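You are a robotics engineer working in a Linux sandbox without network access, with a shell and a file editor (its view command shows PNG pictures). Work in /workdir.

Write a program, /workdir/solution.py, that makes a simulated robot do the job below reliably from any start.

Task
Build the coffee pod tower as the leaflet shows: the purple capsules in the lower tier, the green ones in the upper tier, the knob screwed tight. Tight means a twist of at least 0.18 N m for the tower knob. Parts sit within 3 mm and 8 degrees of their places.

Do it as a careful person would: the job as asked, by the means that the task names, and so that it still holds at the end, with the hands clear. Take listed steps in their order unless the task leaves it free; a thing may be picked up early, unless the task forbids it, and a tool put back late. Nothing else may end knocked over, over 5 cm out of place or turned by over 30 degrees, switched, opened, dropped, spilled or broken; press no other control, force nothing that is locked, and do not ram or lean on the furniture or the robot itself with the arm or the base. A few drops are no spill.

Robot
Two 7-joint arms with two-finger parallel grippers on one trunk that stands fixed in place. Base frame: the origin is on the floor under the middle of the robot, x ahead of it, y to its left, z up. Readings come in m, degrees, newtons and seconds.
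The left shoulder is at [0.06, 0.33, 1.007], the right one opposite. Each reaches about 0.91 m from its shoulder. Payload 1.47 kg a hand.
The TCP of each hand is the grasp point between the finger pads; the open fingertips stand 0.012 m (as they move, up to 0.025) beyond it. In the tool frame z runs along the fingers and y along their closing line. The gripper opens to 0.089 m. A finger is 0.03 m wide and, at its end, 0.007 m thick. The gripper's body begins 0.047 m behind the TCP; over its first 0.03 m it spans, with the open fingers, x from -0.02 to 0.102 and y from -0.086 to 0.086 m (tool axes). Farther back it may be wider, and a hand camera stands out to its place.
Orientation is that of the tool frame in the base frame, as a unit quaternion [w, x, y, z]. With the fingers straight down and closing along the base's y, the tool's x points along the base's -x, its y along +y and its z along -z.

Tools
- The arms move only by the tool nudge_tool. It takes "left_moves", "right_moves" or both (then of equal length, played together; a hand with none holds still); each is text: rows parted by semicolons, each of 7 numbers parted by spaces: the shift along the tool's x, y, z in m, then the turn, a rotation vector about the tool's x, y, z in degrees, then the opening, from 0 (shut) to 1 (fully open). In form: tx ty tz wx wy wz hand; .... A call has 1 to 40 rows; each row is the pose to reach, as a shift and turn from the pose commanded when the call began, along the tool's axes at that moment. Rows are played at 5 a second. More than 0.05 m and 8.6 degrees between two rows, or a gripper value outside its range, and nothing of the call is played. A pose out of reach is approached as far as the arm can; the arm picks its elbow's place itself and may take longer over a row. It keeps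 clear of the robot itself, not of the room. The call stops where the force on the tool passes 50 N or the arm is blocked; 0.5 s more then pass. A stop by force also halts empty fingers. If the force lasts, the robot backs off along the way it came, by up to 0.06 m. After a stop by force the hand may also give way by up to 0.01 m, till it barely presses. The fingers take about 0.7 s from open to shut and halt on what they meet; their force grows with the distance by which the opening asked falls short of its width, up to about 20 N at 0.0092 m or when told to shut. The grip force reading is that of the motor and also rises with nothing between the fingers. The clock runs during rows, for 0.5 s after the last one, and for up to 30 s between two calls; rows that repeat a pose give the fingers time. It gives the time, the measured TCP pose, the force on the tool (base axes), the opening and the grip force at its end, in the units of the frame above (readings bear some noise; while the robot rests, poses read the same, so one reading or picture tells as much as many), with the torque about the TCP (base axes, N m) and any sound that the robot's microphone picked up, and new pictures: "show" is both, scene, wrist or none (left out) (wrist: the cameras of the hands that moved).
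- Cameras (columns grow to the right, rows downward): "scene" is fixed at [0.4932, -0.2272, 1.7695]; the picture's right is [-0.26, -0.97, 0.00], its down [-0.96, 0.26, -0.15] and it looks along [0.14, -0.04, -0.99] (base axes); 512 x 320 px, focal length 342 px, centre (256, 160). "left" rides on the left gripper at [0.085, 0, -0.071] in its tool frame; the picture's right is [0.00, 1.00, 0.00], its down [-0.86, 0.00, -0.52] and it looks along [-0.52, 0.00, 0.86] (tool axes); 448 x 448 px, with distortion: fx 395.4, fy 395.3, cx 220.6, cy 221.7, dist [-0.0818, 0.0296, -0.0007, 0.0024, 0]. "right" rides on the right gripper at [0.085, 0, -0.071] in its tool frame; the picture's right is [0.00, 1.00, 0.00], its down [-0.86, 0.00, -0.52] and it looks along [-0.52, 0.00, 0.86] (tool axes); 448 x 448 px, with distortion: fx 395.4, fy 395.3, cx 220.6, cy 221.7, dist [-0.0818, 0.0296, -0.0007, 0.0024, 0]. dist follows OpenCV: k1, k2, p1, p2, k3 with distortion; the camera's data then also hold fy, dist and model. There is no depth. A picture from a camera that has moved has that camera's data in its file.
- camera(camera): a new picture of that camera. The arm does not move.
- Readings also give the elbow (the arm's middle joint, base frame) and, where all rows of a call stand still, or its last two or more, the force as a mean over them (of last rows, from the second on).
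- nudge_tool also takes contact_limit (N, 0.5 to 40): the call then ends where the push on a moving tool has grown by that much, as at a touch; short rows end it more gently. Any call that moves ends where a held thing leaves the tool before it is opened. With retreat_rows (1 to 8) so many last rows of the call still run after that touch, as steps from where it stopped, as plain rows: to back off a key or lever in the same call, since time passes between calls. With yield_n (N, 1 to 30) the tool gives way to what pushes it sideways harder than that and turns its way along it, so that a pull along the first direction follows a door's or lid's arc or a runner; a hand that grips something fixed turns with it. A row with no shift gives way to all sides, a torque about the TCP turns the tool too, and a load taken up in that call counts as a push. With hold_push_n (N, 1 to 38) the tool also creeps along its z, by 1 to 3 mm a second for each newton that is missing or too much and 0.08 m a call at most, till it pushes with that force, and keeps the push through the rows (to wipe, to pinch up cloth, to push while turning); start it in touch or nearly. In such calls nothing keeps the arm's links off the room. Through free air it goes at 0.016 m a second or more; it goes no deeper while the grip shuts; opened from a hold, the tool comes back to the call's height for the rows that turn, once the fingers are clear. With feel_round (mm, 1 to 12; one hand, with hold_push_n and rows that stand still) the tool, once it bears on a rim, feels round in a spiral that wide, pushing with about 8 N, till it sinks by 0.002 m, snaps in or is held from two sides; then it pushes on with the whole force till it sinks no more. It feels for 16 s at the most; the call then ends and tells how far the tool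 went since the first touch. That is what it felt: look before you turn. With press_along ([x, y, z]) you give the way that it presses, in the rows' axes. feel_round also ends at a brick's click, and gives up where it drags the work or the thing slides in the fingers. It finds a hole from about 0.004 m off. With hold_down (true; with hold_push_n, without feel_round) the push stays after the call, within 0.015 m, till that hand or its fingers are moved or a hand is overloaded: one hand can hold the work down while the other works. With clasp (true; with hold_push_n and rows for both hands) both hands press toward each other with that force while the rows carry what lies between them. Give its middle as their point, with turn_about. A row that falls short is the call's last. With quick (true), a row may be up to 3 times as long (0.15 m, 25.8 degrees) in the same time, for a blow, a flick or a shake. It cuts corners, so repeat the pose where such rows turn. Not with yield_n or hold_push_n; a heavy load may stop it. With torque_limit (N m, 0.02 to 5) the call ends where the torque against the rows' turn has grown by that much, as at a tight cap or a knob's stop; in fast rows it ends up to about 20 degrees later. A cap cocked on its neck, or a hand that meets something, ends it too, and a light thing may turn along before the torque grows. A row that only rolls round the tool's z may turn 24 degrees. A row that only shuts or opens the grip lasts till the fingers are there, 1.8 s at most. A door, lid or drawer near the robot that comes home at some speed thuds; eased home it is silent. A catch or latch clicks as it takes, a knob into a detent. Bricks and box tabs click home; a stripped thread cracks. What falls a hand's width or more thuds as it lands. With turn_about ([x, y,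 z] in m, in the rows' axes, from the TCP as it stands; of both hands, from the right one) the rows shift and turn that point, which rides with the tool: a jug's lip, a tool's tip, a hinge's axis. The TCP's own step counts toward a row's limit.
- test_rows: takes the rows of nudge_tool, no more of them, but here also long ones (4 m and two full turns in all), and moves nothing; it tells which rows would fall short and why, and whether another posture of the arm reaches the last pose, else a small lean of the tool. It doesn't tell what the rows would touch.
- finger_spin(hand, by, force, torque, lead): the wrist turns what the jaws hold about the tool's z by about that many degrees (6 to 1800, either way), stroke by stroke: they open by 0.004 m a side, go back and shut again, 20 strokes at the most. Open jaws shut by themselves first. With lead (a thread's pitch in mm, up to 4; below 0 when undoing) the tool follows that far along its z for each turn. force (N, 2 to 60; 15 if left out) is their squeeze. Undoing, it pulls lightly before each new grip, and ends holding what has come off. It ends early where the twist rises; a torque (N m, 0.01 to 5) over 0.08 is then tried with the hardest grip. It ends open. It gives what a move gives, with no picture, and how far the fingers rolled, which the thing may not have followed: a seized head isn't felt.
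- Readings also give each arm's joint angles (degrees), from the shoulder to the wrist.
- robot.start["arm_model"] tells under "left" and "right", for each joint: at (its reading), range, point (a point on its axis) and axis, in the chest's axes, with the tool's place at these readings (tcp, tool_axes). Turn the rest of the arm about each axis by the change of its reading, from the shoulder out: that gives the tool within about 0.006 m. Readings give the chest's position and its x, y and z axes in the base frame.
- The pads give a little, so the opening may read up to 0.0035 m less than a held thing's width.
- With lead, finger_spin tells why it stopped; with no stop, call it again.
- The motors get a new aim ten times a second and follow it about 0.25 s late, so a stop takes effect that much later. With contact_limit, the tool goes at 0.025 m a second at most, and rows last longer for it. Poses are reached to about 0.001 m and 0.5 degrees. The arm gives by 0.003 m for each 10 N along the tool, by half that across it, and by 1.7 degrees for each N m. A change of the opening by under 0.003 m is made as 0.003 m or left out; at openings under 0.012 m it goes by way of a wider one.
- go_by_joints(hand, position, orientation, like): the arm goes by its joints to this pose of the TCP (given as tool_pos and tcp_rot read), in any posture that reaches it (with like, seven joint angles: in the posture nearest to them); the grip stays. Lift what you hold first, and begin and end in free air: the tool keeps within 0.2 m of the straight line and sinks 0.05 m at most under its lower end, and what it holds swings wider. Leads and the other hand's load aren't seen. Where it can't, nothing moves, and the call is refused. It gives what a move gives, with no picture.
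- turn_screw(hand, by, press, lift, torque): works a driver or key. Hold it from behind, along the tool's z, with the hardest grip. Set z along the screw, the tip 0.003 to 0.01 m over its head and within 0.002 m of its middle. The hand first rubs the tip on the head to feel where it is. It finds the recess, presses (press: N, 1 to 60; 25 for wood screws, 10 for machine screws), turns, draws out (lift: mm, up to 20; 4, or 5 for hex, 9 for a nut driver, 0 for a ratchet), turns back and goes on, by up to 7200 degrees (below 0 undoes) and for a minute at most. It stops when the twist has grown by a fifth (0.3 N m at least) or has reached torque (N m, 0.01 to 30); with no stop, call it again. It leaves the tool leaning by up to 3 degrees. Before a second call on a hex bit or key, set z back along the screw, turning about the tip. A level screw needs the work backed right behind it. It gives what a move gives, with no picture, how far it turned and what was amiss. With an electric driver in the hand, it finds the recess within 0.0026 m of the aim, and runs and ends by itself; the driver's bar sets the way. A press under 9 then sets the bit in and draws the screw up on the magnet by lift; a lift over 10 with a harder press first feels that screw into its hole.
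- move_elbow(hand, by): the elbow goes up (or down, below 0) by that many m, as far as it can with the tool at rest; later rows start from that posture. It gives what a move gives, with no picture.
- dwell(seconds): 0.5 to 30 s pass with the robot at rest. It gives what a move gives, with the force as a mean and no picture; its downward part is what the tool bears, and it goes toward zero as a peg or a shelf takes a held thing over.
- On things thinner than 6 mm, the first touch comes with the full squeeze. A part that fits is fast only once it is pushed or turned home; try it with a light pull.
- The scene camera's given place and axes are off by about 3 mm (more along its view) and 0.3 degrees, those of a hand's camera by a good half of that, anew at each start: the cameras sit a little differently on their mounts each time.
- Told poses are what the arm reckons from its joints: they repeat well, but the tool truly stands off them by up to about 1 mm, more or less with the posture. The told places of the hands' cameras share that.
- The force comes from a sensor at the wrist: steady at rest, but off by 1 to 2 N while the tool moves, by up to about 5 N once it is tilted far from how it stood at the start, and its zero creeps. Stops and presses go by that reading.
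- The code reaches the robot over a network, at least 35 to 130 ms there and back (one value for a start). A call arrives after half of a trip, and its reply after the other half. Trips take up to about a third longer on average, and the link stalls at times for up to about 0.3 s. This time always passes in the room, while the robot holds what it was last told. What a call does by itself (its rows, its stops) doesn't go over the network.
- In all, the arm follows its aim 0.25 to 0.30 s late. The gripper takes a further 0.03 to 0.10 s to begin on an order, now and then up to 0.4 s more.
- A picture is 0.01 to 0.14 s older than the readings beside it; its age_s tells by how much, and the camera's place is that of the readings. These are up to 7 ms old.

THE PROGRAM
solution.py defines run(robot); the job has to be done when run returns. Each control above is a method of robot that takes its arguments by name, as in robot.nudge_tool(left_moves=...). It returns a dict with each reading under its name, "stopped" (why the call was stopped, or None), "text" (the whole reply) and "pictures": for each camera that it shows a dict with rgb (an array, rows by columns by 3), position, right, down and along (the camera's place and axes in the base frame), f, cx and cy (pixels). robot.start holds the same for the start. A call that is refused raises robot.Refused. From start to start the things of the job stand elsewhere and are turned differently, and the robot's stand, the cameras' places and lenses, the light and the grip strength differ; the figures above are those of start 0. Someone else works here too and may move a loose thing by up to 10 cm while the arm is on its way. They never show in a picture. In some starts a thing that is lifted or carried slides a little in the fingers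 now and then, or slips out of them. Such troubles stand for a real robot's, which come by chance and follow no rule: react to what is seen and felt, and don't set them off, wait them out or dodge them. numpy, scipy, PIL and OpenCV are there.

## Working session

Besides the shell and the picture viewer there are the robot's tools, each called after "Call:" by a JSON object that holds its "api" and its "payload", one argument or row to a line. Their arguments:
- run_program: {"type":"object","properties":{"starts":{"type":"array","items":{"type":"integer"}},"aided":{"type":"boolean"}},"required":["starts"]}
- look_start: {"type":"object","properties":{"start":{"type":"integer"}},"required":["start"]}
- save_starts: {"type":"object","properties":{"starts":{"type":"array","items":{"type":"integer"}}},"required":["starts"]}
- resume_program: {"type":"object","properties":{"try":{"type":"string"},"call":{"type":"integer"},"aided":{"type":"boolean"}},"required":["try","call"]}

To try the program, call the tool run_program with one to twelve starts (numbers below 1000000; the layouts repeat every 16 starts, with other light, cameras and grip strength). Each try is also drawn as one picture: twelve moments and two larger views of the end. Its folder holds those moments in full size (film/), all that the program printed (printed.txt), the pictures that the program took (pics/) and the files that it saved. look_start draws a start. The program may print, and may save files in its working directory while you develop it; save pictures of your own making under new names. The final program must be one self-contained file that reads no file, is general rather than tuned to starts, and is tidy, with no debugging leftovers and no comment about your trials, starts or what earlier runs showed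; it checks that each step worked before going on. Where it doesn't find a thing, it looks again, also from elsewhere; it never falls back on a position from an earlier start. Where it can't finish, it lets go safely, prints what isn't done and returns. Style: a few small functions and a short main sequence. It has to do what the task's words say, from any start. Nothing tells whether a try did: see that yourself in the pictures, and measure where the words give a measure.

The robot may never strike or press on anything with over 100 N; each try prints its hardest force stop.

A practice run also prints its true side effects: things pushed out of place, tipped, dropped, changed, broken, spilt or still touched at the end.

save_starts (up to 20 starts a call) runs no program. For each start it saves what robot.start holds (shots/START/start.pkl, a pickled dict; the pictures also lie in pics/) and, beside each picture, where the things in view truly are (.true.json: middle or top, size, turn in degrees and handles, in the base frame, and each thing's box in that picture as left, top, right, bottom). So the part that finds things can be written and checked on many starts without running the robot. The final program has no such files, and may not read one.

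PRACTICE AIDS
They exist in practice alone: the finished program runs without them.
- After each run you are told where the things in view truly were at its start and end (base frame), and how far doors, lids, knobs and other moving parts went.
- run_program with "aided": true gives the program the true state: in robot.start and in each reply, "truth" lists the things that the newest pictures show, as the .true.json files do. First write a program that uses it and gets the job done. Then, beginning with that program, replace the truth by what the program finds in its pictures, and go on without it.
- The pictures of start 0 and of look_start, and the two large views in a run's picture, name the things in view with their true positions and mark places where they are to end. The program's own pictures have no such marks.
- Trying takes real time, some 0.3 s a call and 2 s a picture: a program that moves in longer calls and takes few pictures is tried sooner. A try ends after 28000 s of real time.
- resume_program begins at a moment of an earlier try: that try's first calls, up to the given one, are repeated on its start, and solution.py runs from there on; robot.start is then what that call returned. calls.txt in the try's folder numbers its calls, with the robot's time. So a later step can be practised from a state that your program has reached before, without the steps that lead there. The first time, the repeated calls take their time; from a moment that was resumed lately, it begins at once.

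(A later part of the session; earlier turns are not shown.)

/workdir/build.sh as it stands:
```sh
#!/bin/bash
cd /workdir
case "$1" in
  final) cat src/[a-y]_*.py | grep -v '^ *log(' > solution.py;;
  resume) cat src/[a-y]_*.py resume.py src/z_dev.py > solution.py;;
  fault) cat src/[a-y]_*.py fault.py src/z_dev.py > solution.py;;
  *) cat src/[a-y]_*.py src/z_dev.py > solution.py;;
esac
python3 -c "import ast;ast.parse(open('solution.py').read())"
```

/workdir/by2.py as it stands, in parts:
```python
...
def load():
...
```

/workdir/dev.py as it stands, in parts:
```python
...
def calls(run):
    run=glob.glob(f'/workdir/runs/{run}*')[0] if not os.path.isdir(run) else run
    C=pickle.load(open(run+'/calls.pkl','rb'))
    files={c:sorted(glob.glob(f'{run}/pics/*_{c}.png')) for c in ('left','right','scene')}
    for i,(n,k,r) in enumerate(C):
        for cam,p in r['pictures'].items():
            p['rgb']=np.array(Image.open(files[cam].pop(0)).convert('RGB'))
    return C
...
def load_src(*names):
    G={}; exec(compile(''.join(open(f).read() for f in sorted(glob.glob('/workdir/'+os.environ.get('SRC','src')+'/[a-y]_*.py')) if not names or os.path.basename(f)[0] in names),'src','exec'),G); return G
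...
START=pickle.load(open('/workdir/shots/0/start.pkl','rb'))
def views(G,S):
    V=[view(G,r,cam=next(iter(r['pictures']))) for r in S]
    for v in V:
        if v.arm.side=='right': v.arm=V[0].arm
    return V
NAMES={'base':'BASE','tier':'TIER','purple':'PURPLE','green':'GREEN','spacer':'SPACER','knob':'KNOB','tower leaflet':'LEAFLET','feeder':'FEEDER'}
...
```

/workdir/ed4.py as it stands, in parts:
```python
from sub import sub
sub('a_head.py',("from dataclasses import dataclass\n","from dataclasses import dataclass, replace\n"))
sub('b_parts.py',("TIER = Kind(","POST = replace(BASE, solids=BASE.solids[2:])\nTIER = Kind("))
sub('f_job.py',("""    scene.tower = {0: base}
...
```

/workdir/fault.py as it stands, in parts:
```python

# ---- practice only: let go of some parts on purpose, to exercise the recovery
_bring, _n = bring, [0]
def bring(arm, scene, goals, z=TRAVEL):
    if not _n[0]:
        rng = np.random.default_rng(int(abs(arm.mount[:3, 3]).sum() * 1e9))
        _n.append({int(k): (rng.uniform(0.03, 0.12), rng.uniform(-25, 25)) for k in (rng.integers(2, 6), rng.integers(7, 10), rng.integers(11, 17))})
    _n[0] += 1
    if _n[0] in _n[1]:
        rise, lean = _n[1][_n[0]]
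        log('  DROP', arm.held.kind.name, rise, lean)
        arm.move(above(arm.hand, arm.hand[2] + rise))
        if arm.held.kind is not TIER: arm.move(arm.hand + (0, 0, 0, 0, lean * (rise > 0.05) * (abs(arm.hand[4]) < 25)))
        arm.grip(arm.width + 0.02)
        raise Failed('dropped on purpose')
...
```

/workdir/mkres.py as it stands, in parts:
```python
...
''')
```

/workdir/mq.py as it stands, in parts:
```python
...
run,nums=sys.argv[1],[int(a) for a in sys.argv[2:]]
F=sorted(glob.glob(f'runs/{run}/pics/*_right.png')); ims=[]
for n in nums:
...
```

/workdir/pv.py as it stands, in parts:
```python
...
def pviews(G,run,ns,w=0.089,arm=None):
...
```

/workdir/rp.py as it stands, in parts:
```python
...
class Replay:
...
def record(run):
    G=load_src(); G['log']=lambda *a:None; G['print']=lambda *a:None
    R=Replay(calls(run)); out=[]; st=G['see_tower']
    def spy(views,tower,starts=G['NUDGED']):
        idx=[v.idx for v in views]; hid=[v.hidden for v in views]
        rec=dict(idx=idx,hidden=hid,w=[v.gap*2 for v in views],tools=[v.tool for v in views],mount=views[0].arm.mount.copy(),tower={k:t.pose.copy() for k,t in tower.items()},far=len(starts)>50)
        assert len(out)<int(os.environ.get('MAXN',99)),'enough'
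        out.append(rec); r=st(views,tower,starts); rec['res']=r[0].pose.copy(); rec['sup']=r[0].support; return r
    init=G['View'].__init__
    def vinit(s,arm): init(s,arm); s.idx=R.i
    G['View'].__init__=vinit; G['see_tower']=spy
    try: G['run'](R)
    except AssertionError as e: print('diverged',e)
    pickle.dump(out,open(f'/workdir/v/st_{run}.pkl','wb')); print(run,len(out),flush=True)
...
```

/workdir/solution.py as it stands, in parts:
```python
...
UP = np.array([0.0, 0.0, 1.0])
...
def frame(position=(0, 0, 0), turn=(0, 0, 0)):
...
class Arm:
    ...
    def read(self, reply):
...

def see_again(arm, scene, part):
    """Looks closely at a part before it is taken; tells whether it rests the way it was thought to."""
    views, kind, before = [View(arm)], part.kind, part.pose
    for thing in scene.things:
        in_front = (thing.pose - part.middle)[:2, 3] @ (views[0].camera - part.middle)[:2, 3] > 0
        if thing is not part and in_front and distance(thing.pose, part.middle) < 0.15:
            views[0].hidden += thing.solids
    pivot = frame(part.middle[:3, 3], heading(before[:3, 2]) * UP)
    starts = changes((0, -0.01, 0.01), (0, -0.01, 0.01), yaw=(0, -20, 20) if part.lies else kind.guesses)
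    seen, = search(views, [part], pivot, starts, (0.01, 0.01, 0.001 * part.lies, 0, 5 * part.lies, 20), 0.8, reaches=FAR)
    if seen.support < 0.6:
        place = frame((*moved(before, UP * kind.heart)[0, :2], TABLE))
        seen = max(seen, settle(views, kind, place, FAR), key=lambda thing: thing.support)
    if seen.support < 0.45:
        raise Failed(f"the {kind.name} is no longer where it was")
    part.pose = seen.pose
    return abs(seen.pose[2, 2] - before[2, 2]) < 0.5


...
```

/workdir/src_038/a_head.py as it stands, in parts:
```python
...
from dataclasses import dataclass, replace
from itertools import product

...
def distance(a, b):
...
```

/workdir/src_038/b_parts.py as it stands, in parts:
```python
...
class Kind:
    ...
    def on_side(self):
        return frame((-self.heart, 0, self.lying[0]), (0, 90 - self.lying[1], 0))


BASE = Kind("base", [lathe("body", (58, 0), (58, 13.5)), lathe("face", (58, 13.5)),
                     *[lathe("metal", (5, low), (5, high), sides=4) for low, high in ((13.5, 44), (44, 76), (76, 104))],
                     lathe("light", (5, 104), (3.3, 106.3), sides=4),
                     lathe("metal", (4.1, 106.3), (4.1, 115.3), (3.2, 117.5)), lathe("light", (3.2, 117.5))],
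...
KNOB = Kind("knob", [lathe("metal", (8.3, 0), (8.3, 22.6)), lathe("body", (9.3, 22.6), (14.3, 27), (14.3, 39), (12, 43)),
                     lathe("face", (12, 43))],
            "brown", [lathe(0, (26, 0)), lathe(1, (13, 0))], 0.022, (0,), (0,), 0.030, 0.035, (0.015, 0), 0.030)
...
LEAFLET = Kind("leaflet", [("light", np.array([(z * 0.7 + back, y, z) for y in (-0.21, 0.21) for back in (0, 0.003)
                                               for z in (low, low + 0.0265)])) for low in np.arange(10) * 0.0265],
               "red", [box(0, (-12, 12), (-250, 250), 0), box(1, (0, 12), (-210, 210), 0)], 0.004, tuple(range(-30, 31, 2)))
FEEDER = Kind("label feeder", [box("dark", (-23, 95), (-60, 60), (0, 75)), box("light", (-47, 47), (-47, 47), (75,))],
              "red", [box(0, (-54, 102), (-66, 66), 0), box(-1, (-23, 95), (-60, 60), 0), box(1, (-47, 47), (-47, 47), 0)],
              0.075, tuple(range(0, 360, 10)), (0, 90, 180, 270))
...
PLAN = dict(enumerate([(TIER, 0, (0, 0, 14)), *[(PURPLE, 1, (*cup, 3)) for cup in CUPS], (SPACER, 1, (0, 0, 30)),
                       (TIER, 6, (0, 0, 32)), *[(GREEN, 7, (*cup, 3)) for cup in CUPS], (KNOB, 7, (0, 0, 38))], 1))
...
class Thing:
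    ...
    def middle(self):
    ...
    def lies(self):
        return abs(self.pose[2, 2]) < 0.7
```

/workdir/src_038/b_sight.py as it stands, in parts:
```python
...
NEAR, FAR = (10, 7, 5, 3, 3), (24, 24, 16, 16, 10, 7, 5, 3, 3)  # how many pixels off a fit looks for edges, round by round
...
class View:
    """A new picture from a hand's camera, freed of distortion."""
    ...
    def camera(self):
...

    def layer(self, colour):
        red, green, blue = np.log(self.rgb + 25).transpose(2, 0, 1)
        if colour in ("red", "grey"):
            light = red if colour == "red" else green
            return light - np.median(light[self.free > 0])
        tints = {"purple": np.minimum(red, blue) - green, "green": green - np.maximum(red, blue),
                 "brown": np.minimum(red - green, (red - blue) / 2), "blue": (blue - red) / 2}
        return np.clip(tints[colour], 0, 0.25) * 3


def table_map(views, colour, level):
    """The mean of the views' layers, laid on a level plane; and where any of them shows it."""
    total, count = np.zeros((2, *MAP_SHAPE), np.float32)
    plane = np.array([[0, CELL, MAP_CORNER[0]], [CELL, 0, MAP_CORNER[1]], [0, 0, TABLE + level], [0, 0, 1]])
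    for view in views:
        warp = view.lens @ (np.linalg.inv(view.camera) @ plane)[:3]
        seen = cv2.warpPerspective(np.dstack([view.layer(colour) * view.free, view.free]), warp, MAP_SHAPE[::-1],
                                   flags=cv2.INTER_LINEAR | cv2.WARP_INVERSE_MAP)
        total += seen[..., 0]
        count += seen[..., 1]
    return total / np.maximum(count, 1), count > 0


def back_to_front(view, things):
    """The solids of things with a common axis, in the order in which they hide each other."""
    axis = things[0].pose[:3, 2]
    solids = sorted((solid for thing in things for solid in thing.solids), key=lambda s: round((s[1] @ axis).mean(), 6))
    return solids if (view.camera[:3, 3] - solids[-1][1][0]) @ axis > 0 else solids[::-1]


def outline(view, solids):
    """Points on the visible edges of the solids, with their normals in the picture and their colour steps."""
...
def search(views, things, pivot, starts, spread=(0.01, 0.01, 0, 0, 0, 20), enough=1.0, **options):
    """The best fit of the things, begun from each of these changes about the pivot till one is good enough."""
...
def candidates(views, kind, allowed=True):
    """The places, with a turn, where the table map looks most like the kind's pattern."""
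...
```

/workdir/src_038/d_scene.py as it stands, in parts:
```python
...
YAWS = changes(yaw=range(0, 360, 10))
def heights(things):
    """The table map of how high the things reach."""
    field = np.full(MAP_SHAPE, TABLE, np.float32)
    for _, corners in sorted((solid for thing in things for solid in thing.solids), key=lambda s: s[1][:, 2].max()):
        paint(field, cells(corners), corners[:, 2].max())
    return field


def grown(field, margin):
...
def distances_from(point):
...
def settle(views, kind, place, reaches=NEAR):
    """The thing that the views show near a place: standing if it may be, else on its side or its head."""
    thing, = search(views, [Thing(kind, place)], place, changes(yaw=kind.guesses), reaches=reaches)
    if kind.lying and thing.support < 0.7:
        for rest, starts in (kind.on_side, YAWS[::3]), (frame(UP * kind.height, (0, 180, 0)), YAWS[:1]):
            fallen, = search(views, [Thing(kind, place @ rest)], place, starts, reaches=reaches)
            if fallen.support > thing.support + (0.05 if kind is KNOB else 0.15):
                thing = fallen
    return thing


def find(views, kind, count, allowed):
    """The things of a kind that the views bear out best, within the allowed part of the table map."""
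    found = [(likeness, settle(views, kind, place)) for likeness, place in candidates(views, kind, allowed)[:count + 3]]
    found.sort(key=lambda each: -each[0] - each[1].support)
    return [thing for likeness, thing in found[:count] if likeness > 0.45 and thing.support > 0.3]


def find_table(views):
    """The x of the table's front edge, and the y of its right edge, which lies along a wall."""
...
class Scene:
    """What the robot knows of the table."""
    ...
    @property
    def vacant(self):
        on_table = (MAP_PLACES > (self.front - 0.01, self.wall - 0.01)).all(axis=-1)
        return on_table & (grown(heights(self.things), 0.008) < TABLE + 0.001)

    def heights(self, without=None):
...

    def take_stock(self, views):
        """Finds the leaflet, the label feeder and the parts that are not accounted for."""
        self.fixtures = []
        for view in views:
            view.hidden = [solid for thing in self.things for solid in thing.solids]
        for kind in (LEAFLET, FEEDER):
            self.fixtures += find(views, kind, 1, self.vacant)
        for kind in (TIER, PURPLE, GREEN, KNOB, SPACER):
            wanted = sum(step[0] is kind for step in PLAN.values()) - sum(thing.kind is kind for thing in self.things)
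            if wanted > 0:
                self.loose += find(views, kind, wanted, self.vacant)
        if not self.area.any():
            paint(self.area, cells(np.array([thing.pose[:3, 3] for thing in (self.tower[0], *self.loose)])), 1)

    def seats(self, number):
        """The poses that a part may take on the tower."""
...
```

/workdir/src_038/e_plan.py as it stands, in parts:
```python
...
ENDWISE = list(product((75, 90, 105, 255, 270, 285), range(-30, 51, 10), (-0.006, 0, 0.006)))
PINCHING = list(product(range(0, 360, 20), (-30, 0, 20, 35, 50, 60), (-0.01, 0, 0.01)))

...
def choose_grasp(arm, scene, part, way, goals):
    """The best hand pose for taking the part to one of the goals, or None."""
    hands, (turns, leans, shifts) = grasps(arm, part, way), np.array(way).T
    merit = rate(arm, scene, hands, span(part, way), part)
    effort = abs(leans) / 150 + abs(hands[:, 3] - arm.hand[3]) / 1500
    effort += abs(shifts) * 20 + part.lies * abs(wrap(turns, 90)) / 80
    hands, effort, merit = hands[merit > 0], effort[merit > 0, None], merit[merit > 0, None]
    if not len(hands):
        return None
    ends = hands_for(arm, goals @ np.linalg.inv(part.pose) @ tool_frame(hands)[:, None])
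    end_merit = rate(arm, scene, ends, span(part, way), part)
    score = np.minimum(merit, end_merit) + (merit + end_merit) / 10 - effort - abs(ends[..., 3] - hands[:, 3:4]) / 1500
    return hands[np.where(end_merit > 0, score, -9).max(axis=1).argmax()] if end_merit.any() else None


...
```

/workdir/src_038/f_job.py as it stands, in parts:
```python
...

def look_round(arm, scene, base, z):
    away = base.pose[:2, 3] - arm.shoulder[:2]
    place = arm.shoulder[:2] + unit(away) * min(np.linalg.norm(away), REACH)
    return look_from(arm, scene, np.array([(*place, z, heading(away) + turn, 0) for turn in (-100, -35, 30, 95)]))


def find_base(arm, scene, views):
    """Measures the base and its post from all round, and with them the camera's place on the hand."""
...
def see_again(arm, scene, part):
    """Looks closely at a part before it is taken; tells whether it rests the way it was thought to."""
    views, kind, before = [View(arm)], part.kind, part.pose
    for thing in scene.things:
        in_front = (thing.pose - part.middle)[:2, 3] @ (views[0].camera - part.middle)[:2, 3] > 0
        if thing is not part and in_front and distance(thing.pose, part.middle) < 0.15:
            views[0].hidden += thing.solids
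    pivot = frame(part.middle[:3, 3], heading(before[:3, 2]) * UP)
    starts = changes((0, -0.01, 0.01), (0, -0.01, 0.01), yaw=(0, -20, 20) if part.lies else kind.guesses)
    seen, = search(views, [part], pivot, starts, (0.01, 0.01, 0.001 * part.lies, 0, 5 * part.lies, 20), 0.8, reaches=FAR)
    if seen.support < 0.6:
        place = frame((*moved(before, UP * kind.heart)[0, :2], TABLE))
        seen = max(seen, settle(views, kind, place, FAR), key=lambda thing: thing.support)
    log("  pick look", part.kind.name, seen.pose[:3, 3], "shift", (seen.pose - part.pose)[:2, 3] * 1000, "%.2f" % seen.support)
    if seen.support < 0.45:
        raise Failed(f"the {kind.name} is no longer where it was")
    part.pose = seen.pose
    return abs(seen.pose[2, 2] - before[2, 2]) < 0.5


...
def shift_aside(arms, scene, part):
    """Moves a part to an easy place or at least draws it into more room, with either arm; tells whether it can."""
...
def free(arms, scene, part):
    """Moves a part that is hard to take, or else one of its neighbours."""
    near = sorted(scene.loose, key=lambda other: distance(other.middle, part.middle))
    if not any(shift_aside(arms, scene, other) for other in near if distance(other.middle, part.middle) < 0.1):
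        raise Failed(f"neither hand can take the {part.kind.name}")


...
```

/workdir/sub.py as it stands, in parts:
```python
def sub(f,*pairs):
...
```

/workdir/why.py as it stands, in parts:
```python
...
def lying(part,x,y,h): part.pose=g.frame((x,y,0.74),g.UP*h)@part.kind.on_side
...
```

```bash
cd /workdir && cat > t506.py <<'E'
from pv import *
import sys
G=load_src(); G['log']=lambda *a:None; g=types.SimpleNamespace(**G)
run='042_start506'
ns=sorted(int(os.path.basename(f).split('_')[0]) for f in glob.glob(f'runs/{run}/pics/*_right.png'))
V=pviews(G,run,ns[1:11]); arm=V[0].arm; sc=g.Scene(); G['look_round']=lambda *a:V[6:]
g.find_base(arm,sc,V[:6]); sc.front,sc.wall=g.find_table(V[:6]); sc.take_stock(V[:6])
for k in range(1,11): sc.tower[k]=g.Thing(g.PLAN[k][0],sc.seats(k)[0])
for first in (273,328,377,436,488,537,587,635,684):
    i=ns.index(first); V=pviews(G,run,ns[i:i+6],arm=arm); sc.loose=[]; sc.take_stock(V)
    print(first,[(t.kind.name[:3],np.round(t.middle[:3,3]*1000).astype(int).tolist(),round(t.pose[2,2],1),round(t.support,2)) for t in sc.loose+sc.fixtures])
    sc.loose=[]
    for name,allowed in (('vacant',sc.vacant),('near',g.distances_from(np.array([0.517,0.092]))<0.05)):
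        for like,place in g.candidates(V,g.GREEN,allowed)[:2]:
            t=g.settle(V,g.GREEN,place); print('     ',name,round(like,2),place[:2,3],'->',t.middle[:3,3],round(t.pose[2,2],1),round(t.support,2))
E
python3 t506.py
```

```text
273 [('kno', [457, -320, 755], np.float64(0.0), np.float64(0.73)), ('lea', [816, -117, 872], np.float64(1.0), np.float64(0.71)), ('lab', [558, 114, 778], np.float64(1.0), np.float64(0.66))]
      vacant 0.55 [0.502 0.08 ] -> [0.5026 0.0828 0.7625] 1.0 0.22
      vacant 0.36 [ 0.78  -0.272] -> [ 0.7825 -0.2698  0.762 ] 0.2 0.42
      near 0.62 [0.508 0.08 ] -> [0.515  0.0892 0.7625] -1.0 0.51
328 [('kno', [457, -320, 755], np.float64(0.0), np.float64(0.71)), ('lea', [816, -116, 872], np.float64(1.0), np.float64(0.78)), ('lab', [558, 114, 778], np.float64(1.0), np.float64(0.63))]
      vacant 0.6 [0.502 0.08 ] -> [0.5055 0.0841 0.7625] 1.0 0.25
      vacant 0.35 [ 0.78 -0.27] -> [ 0.7839 -0.2685  0.762 ] 0.2 0.43
      near 0.68 [0.508 0.08 ] -> [0.5155 0.0902 0.7625] -1.0 0.57
377 [('kno', [457, -320, 755], np.float64(0.0), np.float64(0.73)), ('lea', [815, -116, 872], np.float64(1.0), np.float64(0.74)), ('lab', [558, 114, 778], np.float64(1.0), np.float64(0.55))]
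      vacant 0.51 [0.502 0.086] -> [0.5065 0.0855 0.7625] 1.0 0.25
      vacant 0.34 [ 0.788 -0.22 ] -> [ 0.7911 -0.2247  0.762 ] 0.2 0.39
      near 0.57 [0.512 0.088] -> [0.5158 0.091  0.7625] -1.0 0.48
436 [('kno', [457, -320, 755], np.float64(0.0), np.float64(0.73)), ('lea', [817, -116, 872], np.float64(1.0), np.float64(0.67)), ('lab', [558, 114, 778], np.float64(1.0), np.float64(0.65))]
      vacant 0.56 [0.502 0.08 ] -> [0.5052 0.0834 0.7625] 1.0 0.22
      vacant 0.35 [ 0.78  -0.272] -> [ 0.7849 -0.2709  0.762 ] 0.2 0.39
      near 0.63 [0.508 0.08 ] -> [0.5155 0.0902 0.7625] -1.0 0.52
488 [('kno', [457, -320, 755], np.float64(0.0), np.float64(0.76)), ('lea', [816, -116, 872], np.float64(1.0), np.float64(0.76)), ('lab', [558, 114, 778], np.float64(1.0), np.float64(0.62))]
      vacant 0.6 [0.502 0.08 ] -> [0.5047 0.0844 0.7625] 1.0 0.23
      vacant 0.35 [ 0.78 -0.27] -> [ 0.7845 -0.2691  0.762 ] 0.2 0.43
      near 0.68 [0.508 0.08 ] -> [0.5154 0.0886 0.7625] -1.0 0.53
537 [('gre', [499, 91, 762], np.float64(0.2), np.float64(0.37)), ('kno', [457, -320, 755], np.float64(0.0), np.float64(0.75)), ('lea', [816, -115, 872], np.float64(1.0), np.float64(0.74)), ('lab', [558, 113, 778], np.float64(1.0), np.float64(0.56))]
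      vacant 0.46 [0.5   0.088] -> [0.4986 0.0908 0.762 ] 0.2 0.37
      vacant 0.33 [ 0.98  -0.332] -> [ 0.9825 -0.3361  0.7625] 1.0 0.17
      near 0.54 [0.512 0.088] -> [0.5121 0.0888 0.762 ] 0.2 0.43
587 [('kno', [457, -320, 755], np.float64(0.0), np.float64(0.71)), ('lea', [816, -117, 872], np.float64(1.0), np.float64(0.71)), ('lab', [559, 114, 778], np.float64(1.0), np.float64(0.63))]
      vacant 0.55 [0.502 0.08 ] -> [0.5038 0.0828 0.7625] 1.0 0.23
      vacant 0.36 [ 0.78 -0.27] -> [ 0.7835 -0.2683  0.762 ] 0.2 0.42
      near 0.62 [0.508 0.08 ] -> [0.5155 0.0902 0.7625] -1.0 0.54
635 [('kno', [457, -320, 755], np.float64(0.0), np.float64(0.77)), ('lea', [816, -116, 872], np.float64(1.0), np.float64(0.71)), ('lab', [558, 114, 778], np.float64(1.0), np.float64(0.62))]
      vacant 0.6 [0.502 0.08 ] -> [0.5059 0.0843 0.7625] 1.0 0.26
      vacant 0.35 [ 0.78  -0.272] -> [ 0.7822 -0.2755  0.7625] 1.0 0.24
      near 0.68 [0.508 0.08 ] -> [0.5157 0.0904 0.7625] -1.0 0.55
684 [('kno', [457, -320, 755], np.float64(0.0), np.float64(0.72)), ('lea', [815, -116, 872], np.float64(1.0), np.float64(0.7)), ('lab', [558, 113, 778], np.float64(1.0), np.float64(0.57))]
      vacant 0.51 [0.502 0.086] -> [0.5064 0.0854 0.7625] 1.0 0.24
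      vacant 0.33 [ 0.978 -0.332] -> [ 0.9748 -0.3319  0.7625] 1.0 0.15
      near 0.57 [0.512 0.086] -> [0.5136 0.089  0.762 ] 0.2 0.46
```

```bash
cd /workdir && grep -n "hidden\|heights(" src/*.py && grep -n "log(" src/[a-y]*.py
```

```text
src/b_sight.py:35:        self.hidden = []
src/b_sight.py:78:    for index, (tone, corners) in enumerate(solids + view.hidden):
src/d_scene.py:8:def heights(things):
src/d_scene.py:79:        return on_table & (grown(heights(self.things), 0.008) < TABLE + 0.001)
src/d_scene.py:81:    def heights(self, without=None):
src/d_scene.py:82:        field = heights([thing for thing in self.things if thing is not without])
src/d_scene.py:90:            view.hidden = [solid for thing in self.things for solid in thing.solids]
src/d_scene.py:119:        return np.minimum(ndimage.distance_transform_edt(self.heights(part) < TABLE + 0.001) * CELL, to_edge)
src/e_plan.py:40:    field = np.maximum(grown(heights(scene.things), 0.025), heights(scene.loose).max())
src/e_plan.py:80:    unlike, field = hands.reshape(-1, 5)[first], scene.heights(without=part)
src/f_job.py:96:            views[0].hidden += thing.solids
src/f_job.py:120:    arm.held.pose, view.hidden = np.linalg.inv(arm.tool) @ seen.pose, seen.solids
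src/f_job.py:200:    beneath = look_up(grown(scene.heights(), arm.held.kind.radius), goal[:3, 3])
src/b_sight.py:46:        red, green, blue = np.log(self.rgb + 25).transpose(2, 0, 1)
src/f_job.py:42:    log("  base", base.pose[:3, 3], heading(base.pose[:3, 0]), base.support, "mount", arm.mount[:3, 3] * 1000, [round(fit([view], [base], base.pose, (0,) * 6, (3,))[0].support, 2) for view in close])
src/f_job.py:46:    log("  post", heading(post.pose[:3, 0]))
src/f_job.py:55:    log("  tower shift", (parts[0].pose - tower[0].pose)[:2, 3] * 1000, "%.1f" % wrap(heading(parts[0].pose[:3, 0]) - heading(tower[0].pose[:3, 0])), "%.2f" % rough[0].support)
src/f_job.py:70:        log("  review", number, (part.pose - seat)[:3, 3] * 1000, "%.2f" % part.support)
src/f_job.py:87:    log("  stock", scene.front, scene.wall, [(t.kind.name[:3], *np.round(t.middle[:2, 3] * 1000).astype(int).tolist(), round(float(t.pose[2, 2])), round(float(t.support), 2)) for t in scene.fixtures + scene.loose])
src/f_job.py:103:    log("  pick look", part.kind.name, seen.pose[:3, 3], "shift", (seen.pose - part.pose)[:2, 3] * 1000, "%.2f" % seen.support)
src/f_job.py:117:    log("  in hand", change[:3, 3] * 1000, rotation_vector(change[:3, :3]), "%.2f" % seen.support)
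src/f_job.py:130:    log("  seated", (seen.pose - part.pose)[:2, 3] * 1000, "%.1f" % wrap(heading(seen.pose[:3, 0]) - heading(part.pose[:3, 0])), "%.2f" % seen.support)
src/f_job.py:175:    log("  grasp", grasp)
src/f_job.py:201:    log("  place", hand)
src/f_job.py:242:        log("  gap", gap - 0.001)
src/f_job.py:342:    log("STEP", kind.name)
src/f_job.py:374:        log("  turned", arm.hand, arm.push - idle)
src/f_job.py:378:                log("  pulled", arm.hand, arm.push - idle)
src/f_job.py:397:    log("STEP screw")
src/f_job.py:444:            log("FAILED", failure)
```

```bash
cd /workdir && python3 - <<'E'
from sub import sub
sub('b_parts.py',('''        return abs(self.pose[2, 2]) < 0.7
''','''        return abs(self.pose[2, 2]) < 0.7


def solids_of(things):
    return [solid for thing in things for solid in thing.solids]
'''))
sub('b_sight.py',('        self.hidden = []\n','        self.others = []  # solids that may hide what is looked for\n'),
('''    def layer(self, colour):''','''    def in_front(self, solids):
        """Those of the other solids that are nearer to the camera than these."""
        ranges = np.linalg.norm([corners.mean(axis=0) for _, corners in solids + self.others] - self.camera[:3, 3], axis=1)
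        return list(compress(self.others, ranges[len(solids):] < ranges[:len(solids)].mean()))

    def layer(self, colour):'''),
('enumerate(solids + view.hidden)','enumerate(solids + view.in_front(solids))'),
('sorted((solid for thing in things for solid in thing.solids), key=lambda s: round((s[1] @ axis).mean(), 6))','sorted(solids_of(things), key=lambda solid: round((solid[1] @ axis).mean(), 6))'))
sub('a_head.py',('from itertools import product','from itertools import compress, product'))
sub('d_scene.py',('''def heights(things):
    """The table map of how high the things reach."""''','''def heights(solids):
    """The table map of how high the solids reach."""'''),
('sorted((solid for thing in things for solid in thing.solids), key=lambda s: s[1][:, 2].max())','sorted(solids, key=lambda solid: solid[1][:, 2].max())'),
('''    def vacant(self):
''','''    def vacant(self):
        """The table map of where a part may yet be, also under the label."""
        bodies = [(tone, corners) for tone, corners in solids_of(self.things) if np.ptp(corners[:, 2]) > 0.001]
'''),
('grown(heights(self.things), 0.008)','grown(heights(bodies), 0.008)'),
('heights([thing for thing in self.things if thing is not without])','heights(solids_of(thing for thing in self.things if thing is not without))'),
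('''        for view in views:
            view.hidden = [solid for thing in self.things for solid in thing.solids]
        for kind in (LEAFLET, FEEDER):
            self.fixtures += find(views, kind, 1, self.vacant)
''','''        for kind in (LEAFLET, FEEDER):
            self.fixtures += self.find(views, kind, 1)
'''),
('self.loose += find(views, kind, wanted, self.vacant)','self.loose += self.find(views, kind, wanted)'),
('''def find(views, kind, count, allowed):
    """The things of a kind that the views bear out best, within the allowed part of the table map."""
    found = [(likeness, settle(views, kind, place)) for likeness, place in candidates(views, kind, allowed)[:count + 3]]
    found.sort(key=lambda each: -each[0] - each[1].support)
    return [thing for likeness, thing in found[:count] if likeness > 0.45 and thing.support > 0.3]


''',''),
('''    def take_stock(self, views):''','''    def find(self, views, kind, count):
        """The further things of a kind that the views bear out best."""
        for view in views:
            view.others = solids_of(self.things)
        places = candidates(views, kind, self.vacant)[:count + 3]
        found = [(likeness, settle(views, kind, place)) for likeness, place in places]
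        found.sort(key=lambda each: -each[0] - each[1].support)
        return [thing for likeness, thing in found[:count] if likeness > 0.45 and thing.support > 0.3]

    def take_stock(self, views):'''))
sub('e_plan.py',('np.maximum(grown(heights(scene.things), 0.025), heights(scene.loose).max())','np.maximum(grown(heights(solids_of(scene.things)), 0.025), heights(solids_of(scene.loose)).max())'),
('PINCHING = list(product(range(0, 360, 20), (-30, 0, 20, 35, 50, 60), (-0.01, 0, 0.01)))','PINCHING = list(product(range(0, 360, 15), (-30, -15, 0, 10, 20, 35, 50, 60), np.linspace(-0.022, 0.022, 7)))'),
('effort += abs(shifts) * 20 +','effort += (shifts / 0.02) ** 2 +'))
sub('f_job.py',('''    views, kind, before = [View(arm)], part.kind, part.pose
    for thing in scene.things:
        in_front = (thing.pose - part.middle)[:2, 3] @ (views[0].camera - part.middle)[:2, 3] > 0
        if thing is not part and in_front and distance(thing.pose, part.middle) < 0.15:
            views[0].hidden += thing.solids
''','''    view, kind, before = View(arm), part.kind, part.pose
    whole = len(outline(view, back_to_front(view, [part]))[0])
    view.others = solids_of(thing for thing in scene.things if thing is not part and distance(thing.pose, before) < 0.15)
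    if len(outline(view, back_to_front(view, [part]))[0]) < 0.3 * whole:
        return True
'''),
('"""Looks closely at a part before it is taken; tells whether it rests the way it was thought to."""','"""Looks closely at a part before it is taken, unless it is hidden; tells whether it rests the way it was thought to."""'),
('seen, = search(views, [part], pivot, starts, (0.01, 0.01, 0.001','seen, = search([view], [part], pivot, starts, (0.01, 0.01, 0.001'),
('settle(views, kind, place, FAR)','settle([view], kind, place, FAR)'),
('arm.held.pose, view.hidden =','arm.held.pose, view.others ='),
('for other in near if distance(other.middle, part.middle) < 0.1)','for other in near if distance(other.middle, part.middle) < 0.08 + other.kind.radius)'))
E
grep -n "near = sorted" -A3 src/f_job.py; python3 t506.py 2>&1 | grep -v near | grep -v "0.[23][0-9] \[ 0.[79]"; python3 why.py 502 506 6/0 13/5 | grep -v "both 0"
```

```text
293:    near = sorted(scene.loose, key=lambda other: distance(other.middle, part.middle))
294-    if not any(shift_aside(arms, scene, other) for other in near if distance(other.middle, part.middle) < 0.08 + other.kind.radius):
295-        raise Failed(f"neither hand can take the {part.kind.name}")
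296-
273 [('gre', [516, 91, 763], np.float64(-1.0), np.float64(0.68)), ('kno', [457, -320, 755], np.float64(0.0), np.float64(0.73)), ('lea', [816, -117, 872], np.float64(1.0), np.float64(0.71)), ('lab', [558, 114, 778], np.float64(1.0), np.float64(0.66))]
      vacant 0.62 [0.508 0.08 ] -> [0.5163 0.0906 0.7625] -1.0 0.83
328 [('gre', [516, 91, 763], np.float64(-1.0), np.float64(0.69)), ('kno', [457, -320, 755], np.float64(0.0), np.float64(0.71)), ('lea', [816, -116, 872], np.float64(1.0), np.float64(0.78)), ('lab', [558, 114, 778], np.float64(1.0), np.float64(0.63))]
      vacant 0.68 [0.508 0.08 ] -> [0.5159 0.0905 0.7625] -1.0 0.85
377 [('gre', [514, 91, 762], np.float64(0.2), np.float64(0.5)), ('kno', [457, -320, 755], np.float64(0.0), np.float64(0.73)), ('lea', [815, -116, 872], np.float64(1.0), np.float64(0.74)), ('lab', [558, 114, 778], np.float64(1.0), np.float64(0.55))]
      vacant 0.57 [0.512 0.088] -> [0.5161 0.0912 0.7625] -1.0 0.67
436 [('gre', [513, 87, 762], np.float64(0.2), np.float64(0.5)), ('kno', [457, -320, 755], np.float64(0.0), np.float64(0.73)), ('lea', [817, -116, 872], np.float64(1.0), np.float64(0.67)), ('lab', [558, 114, 778], np.float64(1.0), np.float64(0.65))]
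      vacant 0.63 [0.508 0.08 ] -> [0.5163 0.0913 0.7625] -1.0 0.67
488 [('gre', [513, 85, 762], np.float64(0.2), np.float64(0.53)), ('kno', [457, -320, 755], np.float64(0.0), np.float64(0.76)), ('lea', [816, -116, 872], np.float64(1.0), np.float64(0.76)), ('lab', [558, 114, 778], np.float64(1.0), np.float64(0.62))]
      vacant 0.68 [0.508 0.08 ] -> [0.513  0.0851 0.762 ] 0.2 0.46
537 [('gre', [516, 91, 763], np.float64(-1.0), np.float64(0.66)), ('kno', [457, -320, 755], np.float64(0.0), np.float64(0.75)), ('lea', [816, -115, 872], np.float64(1.0), np.float64(0.74)), ('lab', [558, 113, 778], np.float64(1.0), np.float64(0.56))]
      vacant 0.54 [0.512 0.088] -> [0.5161 0.0908 0.7625] -1.0 0.92
587 [('gre', [516, 91, 763], np.float64(-1.0), np.float64(0.63)), ('kno', [457, -320, 755], np.float64(0.0), np.float64(0.71)), ('lea', [816, -117, 872], np.float64(1.0), np.float64(0.71)), ('lab', [559, 114, 778], np.float64(1.0), np.float64(0.63))]
      vacant 0.62 [0.508 0.08 ] -> [0.5166 0.0911 0.7625] -1.0 0.85
635 [('gre', [513, 85, 762], np.float64(0.2), np.float64(0.55)), ('kno', [457, -320, 755], np.float64(0.0), np.float64(0.77)), ('lea', [816, -116, 872], np.float64(1.0), np.float64(0.71)), ('lab', [558, 114, 778], np.float64(1.0), np.float64(0.62))]
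      vacant 0.68 [0.508 0.08 ] -> [0.5135 0.0842 0.762 ] 0.2 0.56
684 [('gre', [516, 91, 763], np.float64(-1.0), np.float64(0.68)), ('kno', [457, -320, 755], np.float64(0.0), np.float64(0.72)), ('lea', [815, -116, 872], np.float64(1.0), np.float64(0.7)), ('lab', [558, 113, 778], np.float64(1.0), np.float64(0.57))]
      vacant 0.57 [0.512 0.086] -> [0.513  0.0911 0.762 ] 0.2 0.52
502 spacer [0.785 0.106 0.751] 46.99999999999999 [('lab', [659.0, 165.0]), ('tie', [793.0, -30.0]), ('gre', [827.0, -143.0]), ('gre', [635.0, -55.0]), ('spa', [774.0, 94.0]), ('pur', [759.0, -151.0])]
   left PINCHING 1344 room 275 posture 230 both 4 both w/o loose 4 room-ok [(-190, 0), (-190, 10), (-190, 20), (-190, 35), (-190, 50), (-180, 0), (-180, 10), (-180, 20), (-180, 35), (-180, 50), (-180, 60), (-160, 0), (-160, 10), (-160, 20)]
506 green capsule [0.517  0.092  0.7625] 0.0 [('lab', [560.0, 113.0]), ('gre', [517.0, 92.0])]
   right PINCHING 1344 room 34 posture 872 both 12 both w/o loose 12 room-ok [(0, 0), (0, 10), (0, 35), (0, 50), (0, 60), (10, 0), (10, 10), (10, 20), (10, 35), (10, 50), (10, 60), (30, 0), (30, 10), (30, 20)]
   left PINCHING 1344 room 34 posture 1029 both 14 both w/o loose 14 room-ok [(-180, -30), (-180, 0), (-170, 0), (-160, -30), (-160, -15), (-160, 0), (-150, -30), (-150, -15), (-150, 0), (0, 0), (0, 10), (0, 35), (0, 50), (0, 60)]Traceback (most recent call last):
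  File "/workdir/why.py", line 19, in <module>
    n,sc,step,part=real(name); F=Fake(G,n); arms=(g.Arm(F,'right'),g.Arm(F,'left')); g.park(arms[1],sc); g.park(arms[0],sc)
                   ~~~~^^^^^^
  File "/workdir/why.py", line 16, in real
    n,seed=map(int,name.split('/')); return (n,*rc.case(n,seed,'rolled'))
                                                ~~~~~~~^^^^^^^^^^^^^^^^^
  File "/workdir/rc.py", line 17, in case
    if hit(): continue
       ~~~^^
  File "/workdir/rc.py", line 12, in <lambda>
    hit=lambda: (occ&(g.heights([part])>g.TABLE+0.001)).any()
                      ~~~~~~~~~^^^^^^^^
  File "src", line 537, in heights
  File "src", line 537, in <lambda>
TypeError: 'Thing' object is not subscriptable
```

```bash
cd /workdir && python3 - <<'E'
from sub import sub
sub('d_scene.py',('''        for rest, starts in (kind.on_side, YAWS[::3]), (frame(UP * kind.height, (0, 180, 0)), YAWS[:1]):
            fallen, = search(views, [Thing(kind, place @ rest)], place, starts, reaches=reaches)
            if fallen.support > thing.support + (0.05 if kind is KNOB else 0.15):
                thing = fallen
''','''        on_side, = search(views, [Thing(kind, place @ kind.on_side)], place, YAWS[::3], reaches=reaches)
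        on_head, = search(views, [Thing(kind, place @ kind.on_head)], place, YAWS[:1], reaches=reaches)
        if max(on_side.support, on_head.support) > thing.support + (0.05 if kind is KNOB else 0.15):
            return on_side if on_side.support > on_head.support else on_head
'''))
sub('b_parts.py',('''(0, 90 - self.lying[1], 0))
''','''(0, 90 - self.lying[1], 0))

    @property
    def on_head(self):
        return frame(UP * self.height, (0, 180, 0))
'''))
sub('f_job.py',('''    near = sorted(scene.loose, key=lambda other: distance(other.middle, part.middle))
    if not any(shift_aside(arms, scene, other) for other in near if distance(other.middle, part.middle) < 0.08 + other.kind.radius):
''','''    near = [other for other in scene.loose if distance(other.middle, part.middle) < other.kind.radius + 0.08]
    near.sort(key=lambda other: distance(other.middle, part.middle))
    if not any(shift_aside(arms, scene, other) for other in near):
'''))
E
sed -i 's/g.heights(\[part\])/g.heights(part.solids)/' rc.py pc.py bp.py; python3 t506.py 2>&1 | grep -v "near\|vacant" | cut -c1-80
for d in runs/0[2-3]*; do if [ -f $d/calls.pkl ]; then echo $d $(grep -c "on purpose" $d/printed.txt) $(grep -c "left the\|Held up" $d/printed.txt) $(md5sum < $d/solution.py | cut -c1-4); fi; done | awk '$3>0' | sed 's/runs.//' | tr '\n' ';'
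```

```text
273 [('gre', [516, 91, 763], np.float64(-1.0), np.float64(0.68)), ('kno', [457, 
328 [('gre', [516, 91, 763], np.float64(-1.0), np.float64(0.69)), ('kno', [457, 
377 [('gre', [516, 91, 763], np.float64(-1.0), np.float64(0.63)), ('kno', [457, 
436 [('gre', [516, 91, 763], np.float64(-1.0), np.float64(0.64)), ('kno', [457, 
488 [('gre', [516, 91, 763], np.float64(-1.0), np.float64(0.66)), ('kno', [457, 
537 [('gre', [516, 91, 763], np.float64(-1.0), np.float64(0.66)), ('kno', [457, 
587 [('gre', [516, 91, 763], np.float64(-1.0), np.float64(0.63)), ('kno', [457, 
635 [('gre', [516, 91, 763], np.float64(-1.0), np.float64(0.68)), ('kno', [457, 
684 [('gre', [516, 91, 763], np.float64(-1.0), np.float64(0.68)), ('kno', [457, 
025_start11 0 8 b9c7;025_start12 0 8 b9c7;025_start13 0 8 b9c7;025_start15 0 1 b9c7;025_start5 0 1 b9c7;025_start9 0 8 b9c7;026_start12 0 1 cc02;026_start13 0 1 cc02;026_start24 0 2 cc02;027_start16 1 10 339b;027_start17 1 10 339b;027_start18 1 10 339b;027_start19 3 4 339b;027_start20 3 8 339b;027_start23 3 8 339b;028_start18 2 10 dd30;028_start20 3 3 dd30;028_start22 2 10 dd30;028_start23 1 10 dd30;028_start25 2 10 dd30;028_start26 3 10 dd30;030_start105 0 1 08fa;030_start107 0 1 08fa;031_start112 0 10 f1e5;031_start117 0 2 f1e5;031_start126 0 1 f1e5;033_start214 0 1 2bf2;035_start319 0 1 03bc;036_start312 0 1 40b3;037_start400 0 1 84ae;037_start401 0 4 84ae;037_start402 0 1 84ae;037_start404 0 1 84ae;037_start405 0 1 84ae;037_start406 0 1 84ae;037_start408 0 1 84ae;037_start410 0 1 84ae;
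```

```bash
cd /workdir && cat > rec.py <<'E'
# replays a recorded run with its own source; notes the inputs of take_stock and see_again
from rp import *
def rec(run):
    G={}; exec(compile(open(f'runs/{run}/solution.py').read(),'old','exec'),G); G['log']=lambda *a:None; G['print']=lambda *a:None
    R=Replay(calls('/workdir/runs/'+run)); out=[]
    dump=lambda ts:[(t.kind.name,t.pose.copy()) for t in ts]
    state=lambda sc:dict(front=getattr(sc,'front',0.3),wall=sc.wall,fixtures=dump(sc.fixtures),loose=dump(sc.loose),tower={k:dump([t])[0] for k,t in sc.tower.items()})
    init=G['View'].__init__; ts=G['Scene'].take_stock; sa=G['see_again']
    def vinit(s,arm,*a): init(s,arm,*a); s.idx=R.i
    def stock(sc,views):
        out.append(dict(what='stock',idx=[v.idx for v in views],mount=views[0].arm.mount.copy(),**state(sc))); return ts(sc,views)
    def again(arm,sc,part):
        out.append(dict(what='again',idx=[R.i+1],mount=arm.mount.copy(),part=sc.loose.index(part),**state(sc))); return sa(arm,sc,part)
    G['View'].__init__=vinit; G['Scene'].take_stock=stock; G['see_again']=again
    try: G['_run'](R)
    except Exception as e: print('diverged',repr(e)[:80])
    pickle.dump(out,open(f'/workdir/v/rec_{run}.pkl','wb')); print(run,len(out),flush=True)
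for run in sys.argv[1:]: rec(run)
E
cat > cmp.py <<'E'
from dev import *
import sys,time
G=load_src(); G['log']=lambda *a:None; g=types.SimpleNamespace(**G); K={G[n].name:G[n] for n in NAMES.values()}; tag=os.environ.get('SRC','src')
for run in sys.argv[1:]:
    C=calls('/workdir/runs/'+run); M=[]; last={}
    for n,k,r in C: last={**last,**r}; M.append(last)
    res=[]; t0=time.time(); nstock=0
    for r in pickle.load(open(f'v/rec_{run}.pkl','rb')):
        if r['idx'][0]>=len(M) or C[r['idx'][0]][0]!='camera': continue
        sc=g.Scene(); sc.front,sc.wall=r['front'],r['wall']; mk=lambda e:g.Thing(K[e[0]],e[1].copy())
        sc.fixtures,sc.loose,sc.tower=list(map(mk,r['fixtures'])),list(map(mk,r['loose'])),{k:mk(e) for k,e in r['tower'].items()}
        if r['what']=='stock':
            nstock+=1
            if nstock>5: continue
            V=views(G,[M[i] for i in r['idx']]); V[0].arm.mount=r['mount']; sc.take_stock(V)
            res.append(('stock',r['idx'][0],[(t.kind.name,t.middle[:3,3],t.pose[:3,2],t.support) for t in sc.fixtures+sc.loose]))
        else:
            m=M[r['idx'][0]]; side=next(iter(m['pictures'])); A=g.Arm(types.SimpleNamespace(start={**START,**m},camera=lambda camera:m),side); A.mount=r['mount']; t=sc.loose[r['part']]; p0=t.pose
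            try: ok=g.see_again(A,sc,t)
            except g.Failed: ok='failed'
            res.append(('again',r['idx'][0],[(t.kind.name,t.middle[:3,3],t.pose[:3,2],'kept' if t.pose is p0 and ok is True else ok)]))
    pickle.dump(res,open(f'v/cmp_{tag}_{run}.pkl','wb')); print(tag,run,len(res),'%.0fs'%(time.time()-t0),flush=True)
E
export OMP_NUM_THREADS=1 OPENBLAS_NUM_THREADS=1
A="037_start400 037_start401 037_start402 037_start403 037_start404 037_start405 028_start18 028_start20 028_start22"; B="037_start406 037_start407 037_start408 037_start409 037_start410 037_start411 028_start23 028_start25 028_start26"
(python3 rec.py $A > v/recA.txt 2>&1 & python3 rec.py $B > v/recB.txt 2>&1; wait); cat v/recA.txt v/recB.txt
(SRC=src_038 python3 cmp.py $A $B > v/cmpA.txt 2>&1 & python3 cmp.py $A $B > v/cmpB.txt 2>&1; wait); paste v/cmpA.txt v/cmpB.txt
```

```text
Still running in the background as job /tmp/bash_jobs.1000/31544d347c0d (pid 13262).
```

```bash
cd /workdir; cat v/recA.txt v/recB.txt; paste v/cmpA.txt v/cmpB.txt
```

```text
037_start400 18
037_start406 19
037_start407 16
037_start408 16
037_start409 14
037_start410 18
037_start411 14
diverged TypeError("rec.<locals>.again() missing 1 required positional argument: 'part'")
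028_start23 1
diverged TypeError("rec.<locals>.again() missing 1 required positional argument: 'part'")
028_start25 1
diverged TypeError("rec.<locals>.again() missing 1 required positional argument: 'part'")
028_start26 1paste: v/cmpA.txt: No such file or directory
```

```bash
cd /workdir && top -bn1 | head -12; grep -n camera runs/042_start502/calls.txt | sed -n 26,30p; sed -n 140,160p runs/042_start502/calls.txt; grep -n camera runs/042_start506/calls.txt | sed -n 46,49p; sed -n 228,245p runs/042_start506/calls.txt
```

```text
top - 10:06:03 up 17:13,  0 users,  load average: 1.00, 1.18, 1.49
Tasks: 84 total, 2 running, 82 sleep, 0 d-sleep, 0 stopped, 0 zombie
%Cpu(s): 52.5 us,  0.0 sy,  0.0 ni, 47.5 id,  0.0 wa,  0.0 hi,  0.0 si,  0.0 st 
MiB Mem :   3984.7 total,   3376.9 free,    597.9 used,    255.2 buff/cache     
MiB Swap:      0.0 total,      0.0 free,      0.0 used.   3386.8 avail Mem 

  PID USER      PR  NI    VIRT    RES    SHR S  %CPU  %MEM     TIME+ COMMAND
13267 agent     20   0  632600 253892  53616 R  99.1   6.2  19:42.78 python3.13
    1 root      10 -10   67104  14684   9900 S   0.0   0.4   4:37.49 process_a+
    2 root      20   0       0      0      0 S   0.0   0.0   0:00.02 kthreadd
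    3 root      20   0       0      0      0 S   0.0   0.0   0:00.00 pool_work+
    4 root       0 -20       0      0      0 I   0.0   0.0   0:00.00 kworker/R+
144:144 279.6 s camera
162:162 306.3 s camera
164:164 307.9 s camera
169:169 312.8 s camera
171:171 314.6 s camera
140 271.5 s move_elbow
141 273.5 s nudge_tool
142 278.0 s nudge_tool
143 279.6 s nudge_tool
144 279.6 s camera
145 281.1 s nudge_tool
146 284.3 s nudge_tool
147 285.3 s nudge_tool
148 287.2 s nudge_tool
149 287.9 s nudge_tool
150 288.9 s nudge_tool
151 290.5 s nudge_tool
152 292.2 s nudge_tool
153 296.0 s nudge_tool
154 298.0 s nudge_tool
155 299.1 s move_elbow
156 300.9 s nudge_tool
157 301.9 s move_elbow
158 303.2 s nudge_tool
159 304.3 s move_elbow
160 305.2 s nudge_tool
243:243 432.6 s camera
245:245 434.6 s camera
248:248 437.6 s camera
250:250 439.8 s camera
228 414.6 s move_elbow
229 417.1 s nudge_tool
230 418.2 s move_elbow
231 420.0 s nudge_tool
232 421.1 s move_elbow
233 422.6 s nudge_tool
234 423.8 s move_elbow
235 424.8 s nudge_tool
236 425.0 s camera
237 427.0 s nudge_tool
238 427.1 s camera
239 428.4 s move_elbow
240 430.1 s nudge_tool
241 431.3 s move_elbow
242 432.4 s nudge_tool
243 432.6 s camera
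244 434.4 s nudge_tool
245 434.6 s camera
```

```bash
cd /workdir && kill -- -$(cat /tmp/bash_jobs.1000/31544d347c0d/pid); grep -n "def see_again" runs/028_start23/solution.py; grep -n "see_again(" runs/028_start23/solution.py;  sed -n 216,228p runs/042_start506/calls.txt; grep -c . runs/037_start401/calls.txt; grep "real time" runs/037*/log.txt; cat runs/037_start401/printed.txt
```

```text
835:def see_again(arm, part):
835:def see_again(arm, part):
910:        if not see_again(arm, part):
216 396.5 s move_elbow
217 397.9 s nudge_tool
218 398.1 s camera
219 399.8 s nudge_tool
220 403.1 s nudge_tool
221 404.1 s nudge_tool
222 406.1 s nudge_tool
223 407.7 s nudge_tool
224 408.7 s nudge_tool
225 411.6 s nudge_tool
226 412.4 s nudge_tool
227 413.5 s nudge_tool
228 414.6 s move_elbow
592
runs/037_start400/log.txt:real time 885.9953124523163
runs/037_start401/log.txt:real time 2848.970904827118
runs/037_start402/log.txt:real time 890.3560240268707
runs/037_start403/log.txt:real time 759.8138103485107
runs/037_start404/log.txt:real time 919.5747554302216
runs/037_start405/log.txt:real time 843.8722496032715
runs/037_start406/log.txt:real time 915.3669347763062
runs/037_start407/log.txt:real time 739.1858193874359
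runs/037_start408/log.txt:real time 828.2408347129822
runs/037_start409/log.txt:real time 706.7548959255219
runs/037_start410/log.txt:real time 892.8445844650269
runs/037_start411/log.txt:real time 702.6159129142761
Held up: stopped in row 10 (right hand): the held thing left the tool; the commanded pose is now the measured one.
Held up: not all parts have stayed in their places.
Held up: neither hand can take the green capsule.
Held up: neither hand can take the knob.
The tower is built and its knob is tight.
```

```bash
cd /workdir && python3 - <<'E'
s=open('rec.py').read()
s=s.replace('''    def again(arm,sc,part):
        out.append(dict(what='again',idx=[R.i+1],mount=arm.mount.copy(),part=sc.loose.index(part),**state(sc))); return sa(arm,sc,part)''','''    def again(arm,*a):
        sc,part=G['_sc'],a[-1]
        out.append(dict(what='again',idx=[R.i+1],mount=arm.mount.copy(),part=sc.loose.index(part),**state(sc))); return sa(arm,*a)''').replace("    def stock(sc,views):\n","    def stock(sc,views):\n        G['_sc']=sc\n")
open('rec.py','w').write(s)
E
python3 mkres.py 042_start506 "range(1,11)" && ./build.sh resume
export OMP_NUM_THREADS=1 OPENBLAS_NUM_THREADS=1
cp -r src src_new
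cat > reg.sh <<'E'
A="037_start402 037_start404 037_start405 028_start18 028_start20 028_start22"; B="028_start23 028_start25 028_start26"
(timeout 1500 python3 rec.py $A > v/recA.txt 2>&1 & timeout 1500 python3 rec.py $B > v/recB.txt 2>&1; wait)
ALL=$(ls v/rec_*.pkl | sed 's/v.rec_//;s/.pkl//')
(SRC=src_038 python3 cmp.py $ALL > v/cmpA.txt 2>&1 & SRC=src_new python3 cmp.py $ALL > v/cmpB.txt 2>&1; wait)
echo done > v/reg_done
E
rm -f v/reg_done; nohup bash reg.sh > /dev/null 2>&1 &
```

```text
1 [ 0.5276 -0.2109  0.754 ]
2 [ 0.5585 -0.1682  0.757 ]
3 [ 0.4849 -0.18    0.757 ]
4 [ 0.4967 -0.2536  0.757 ]
5 [ 0.5703 -0.2418  0.757 ]
6 [ 0.5276 -0.2109  0.784 ]
7 [ 0.5276 -0.2109  0.816 ]
8 [ 0.5585 -0.1682  0.819 ]
9 [ 0.4849 -0.18    0.819 ]
10 [ 0.4967 -0.2536  0.819 ]
```

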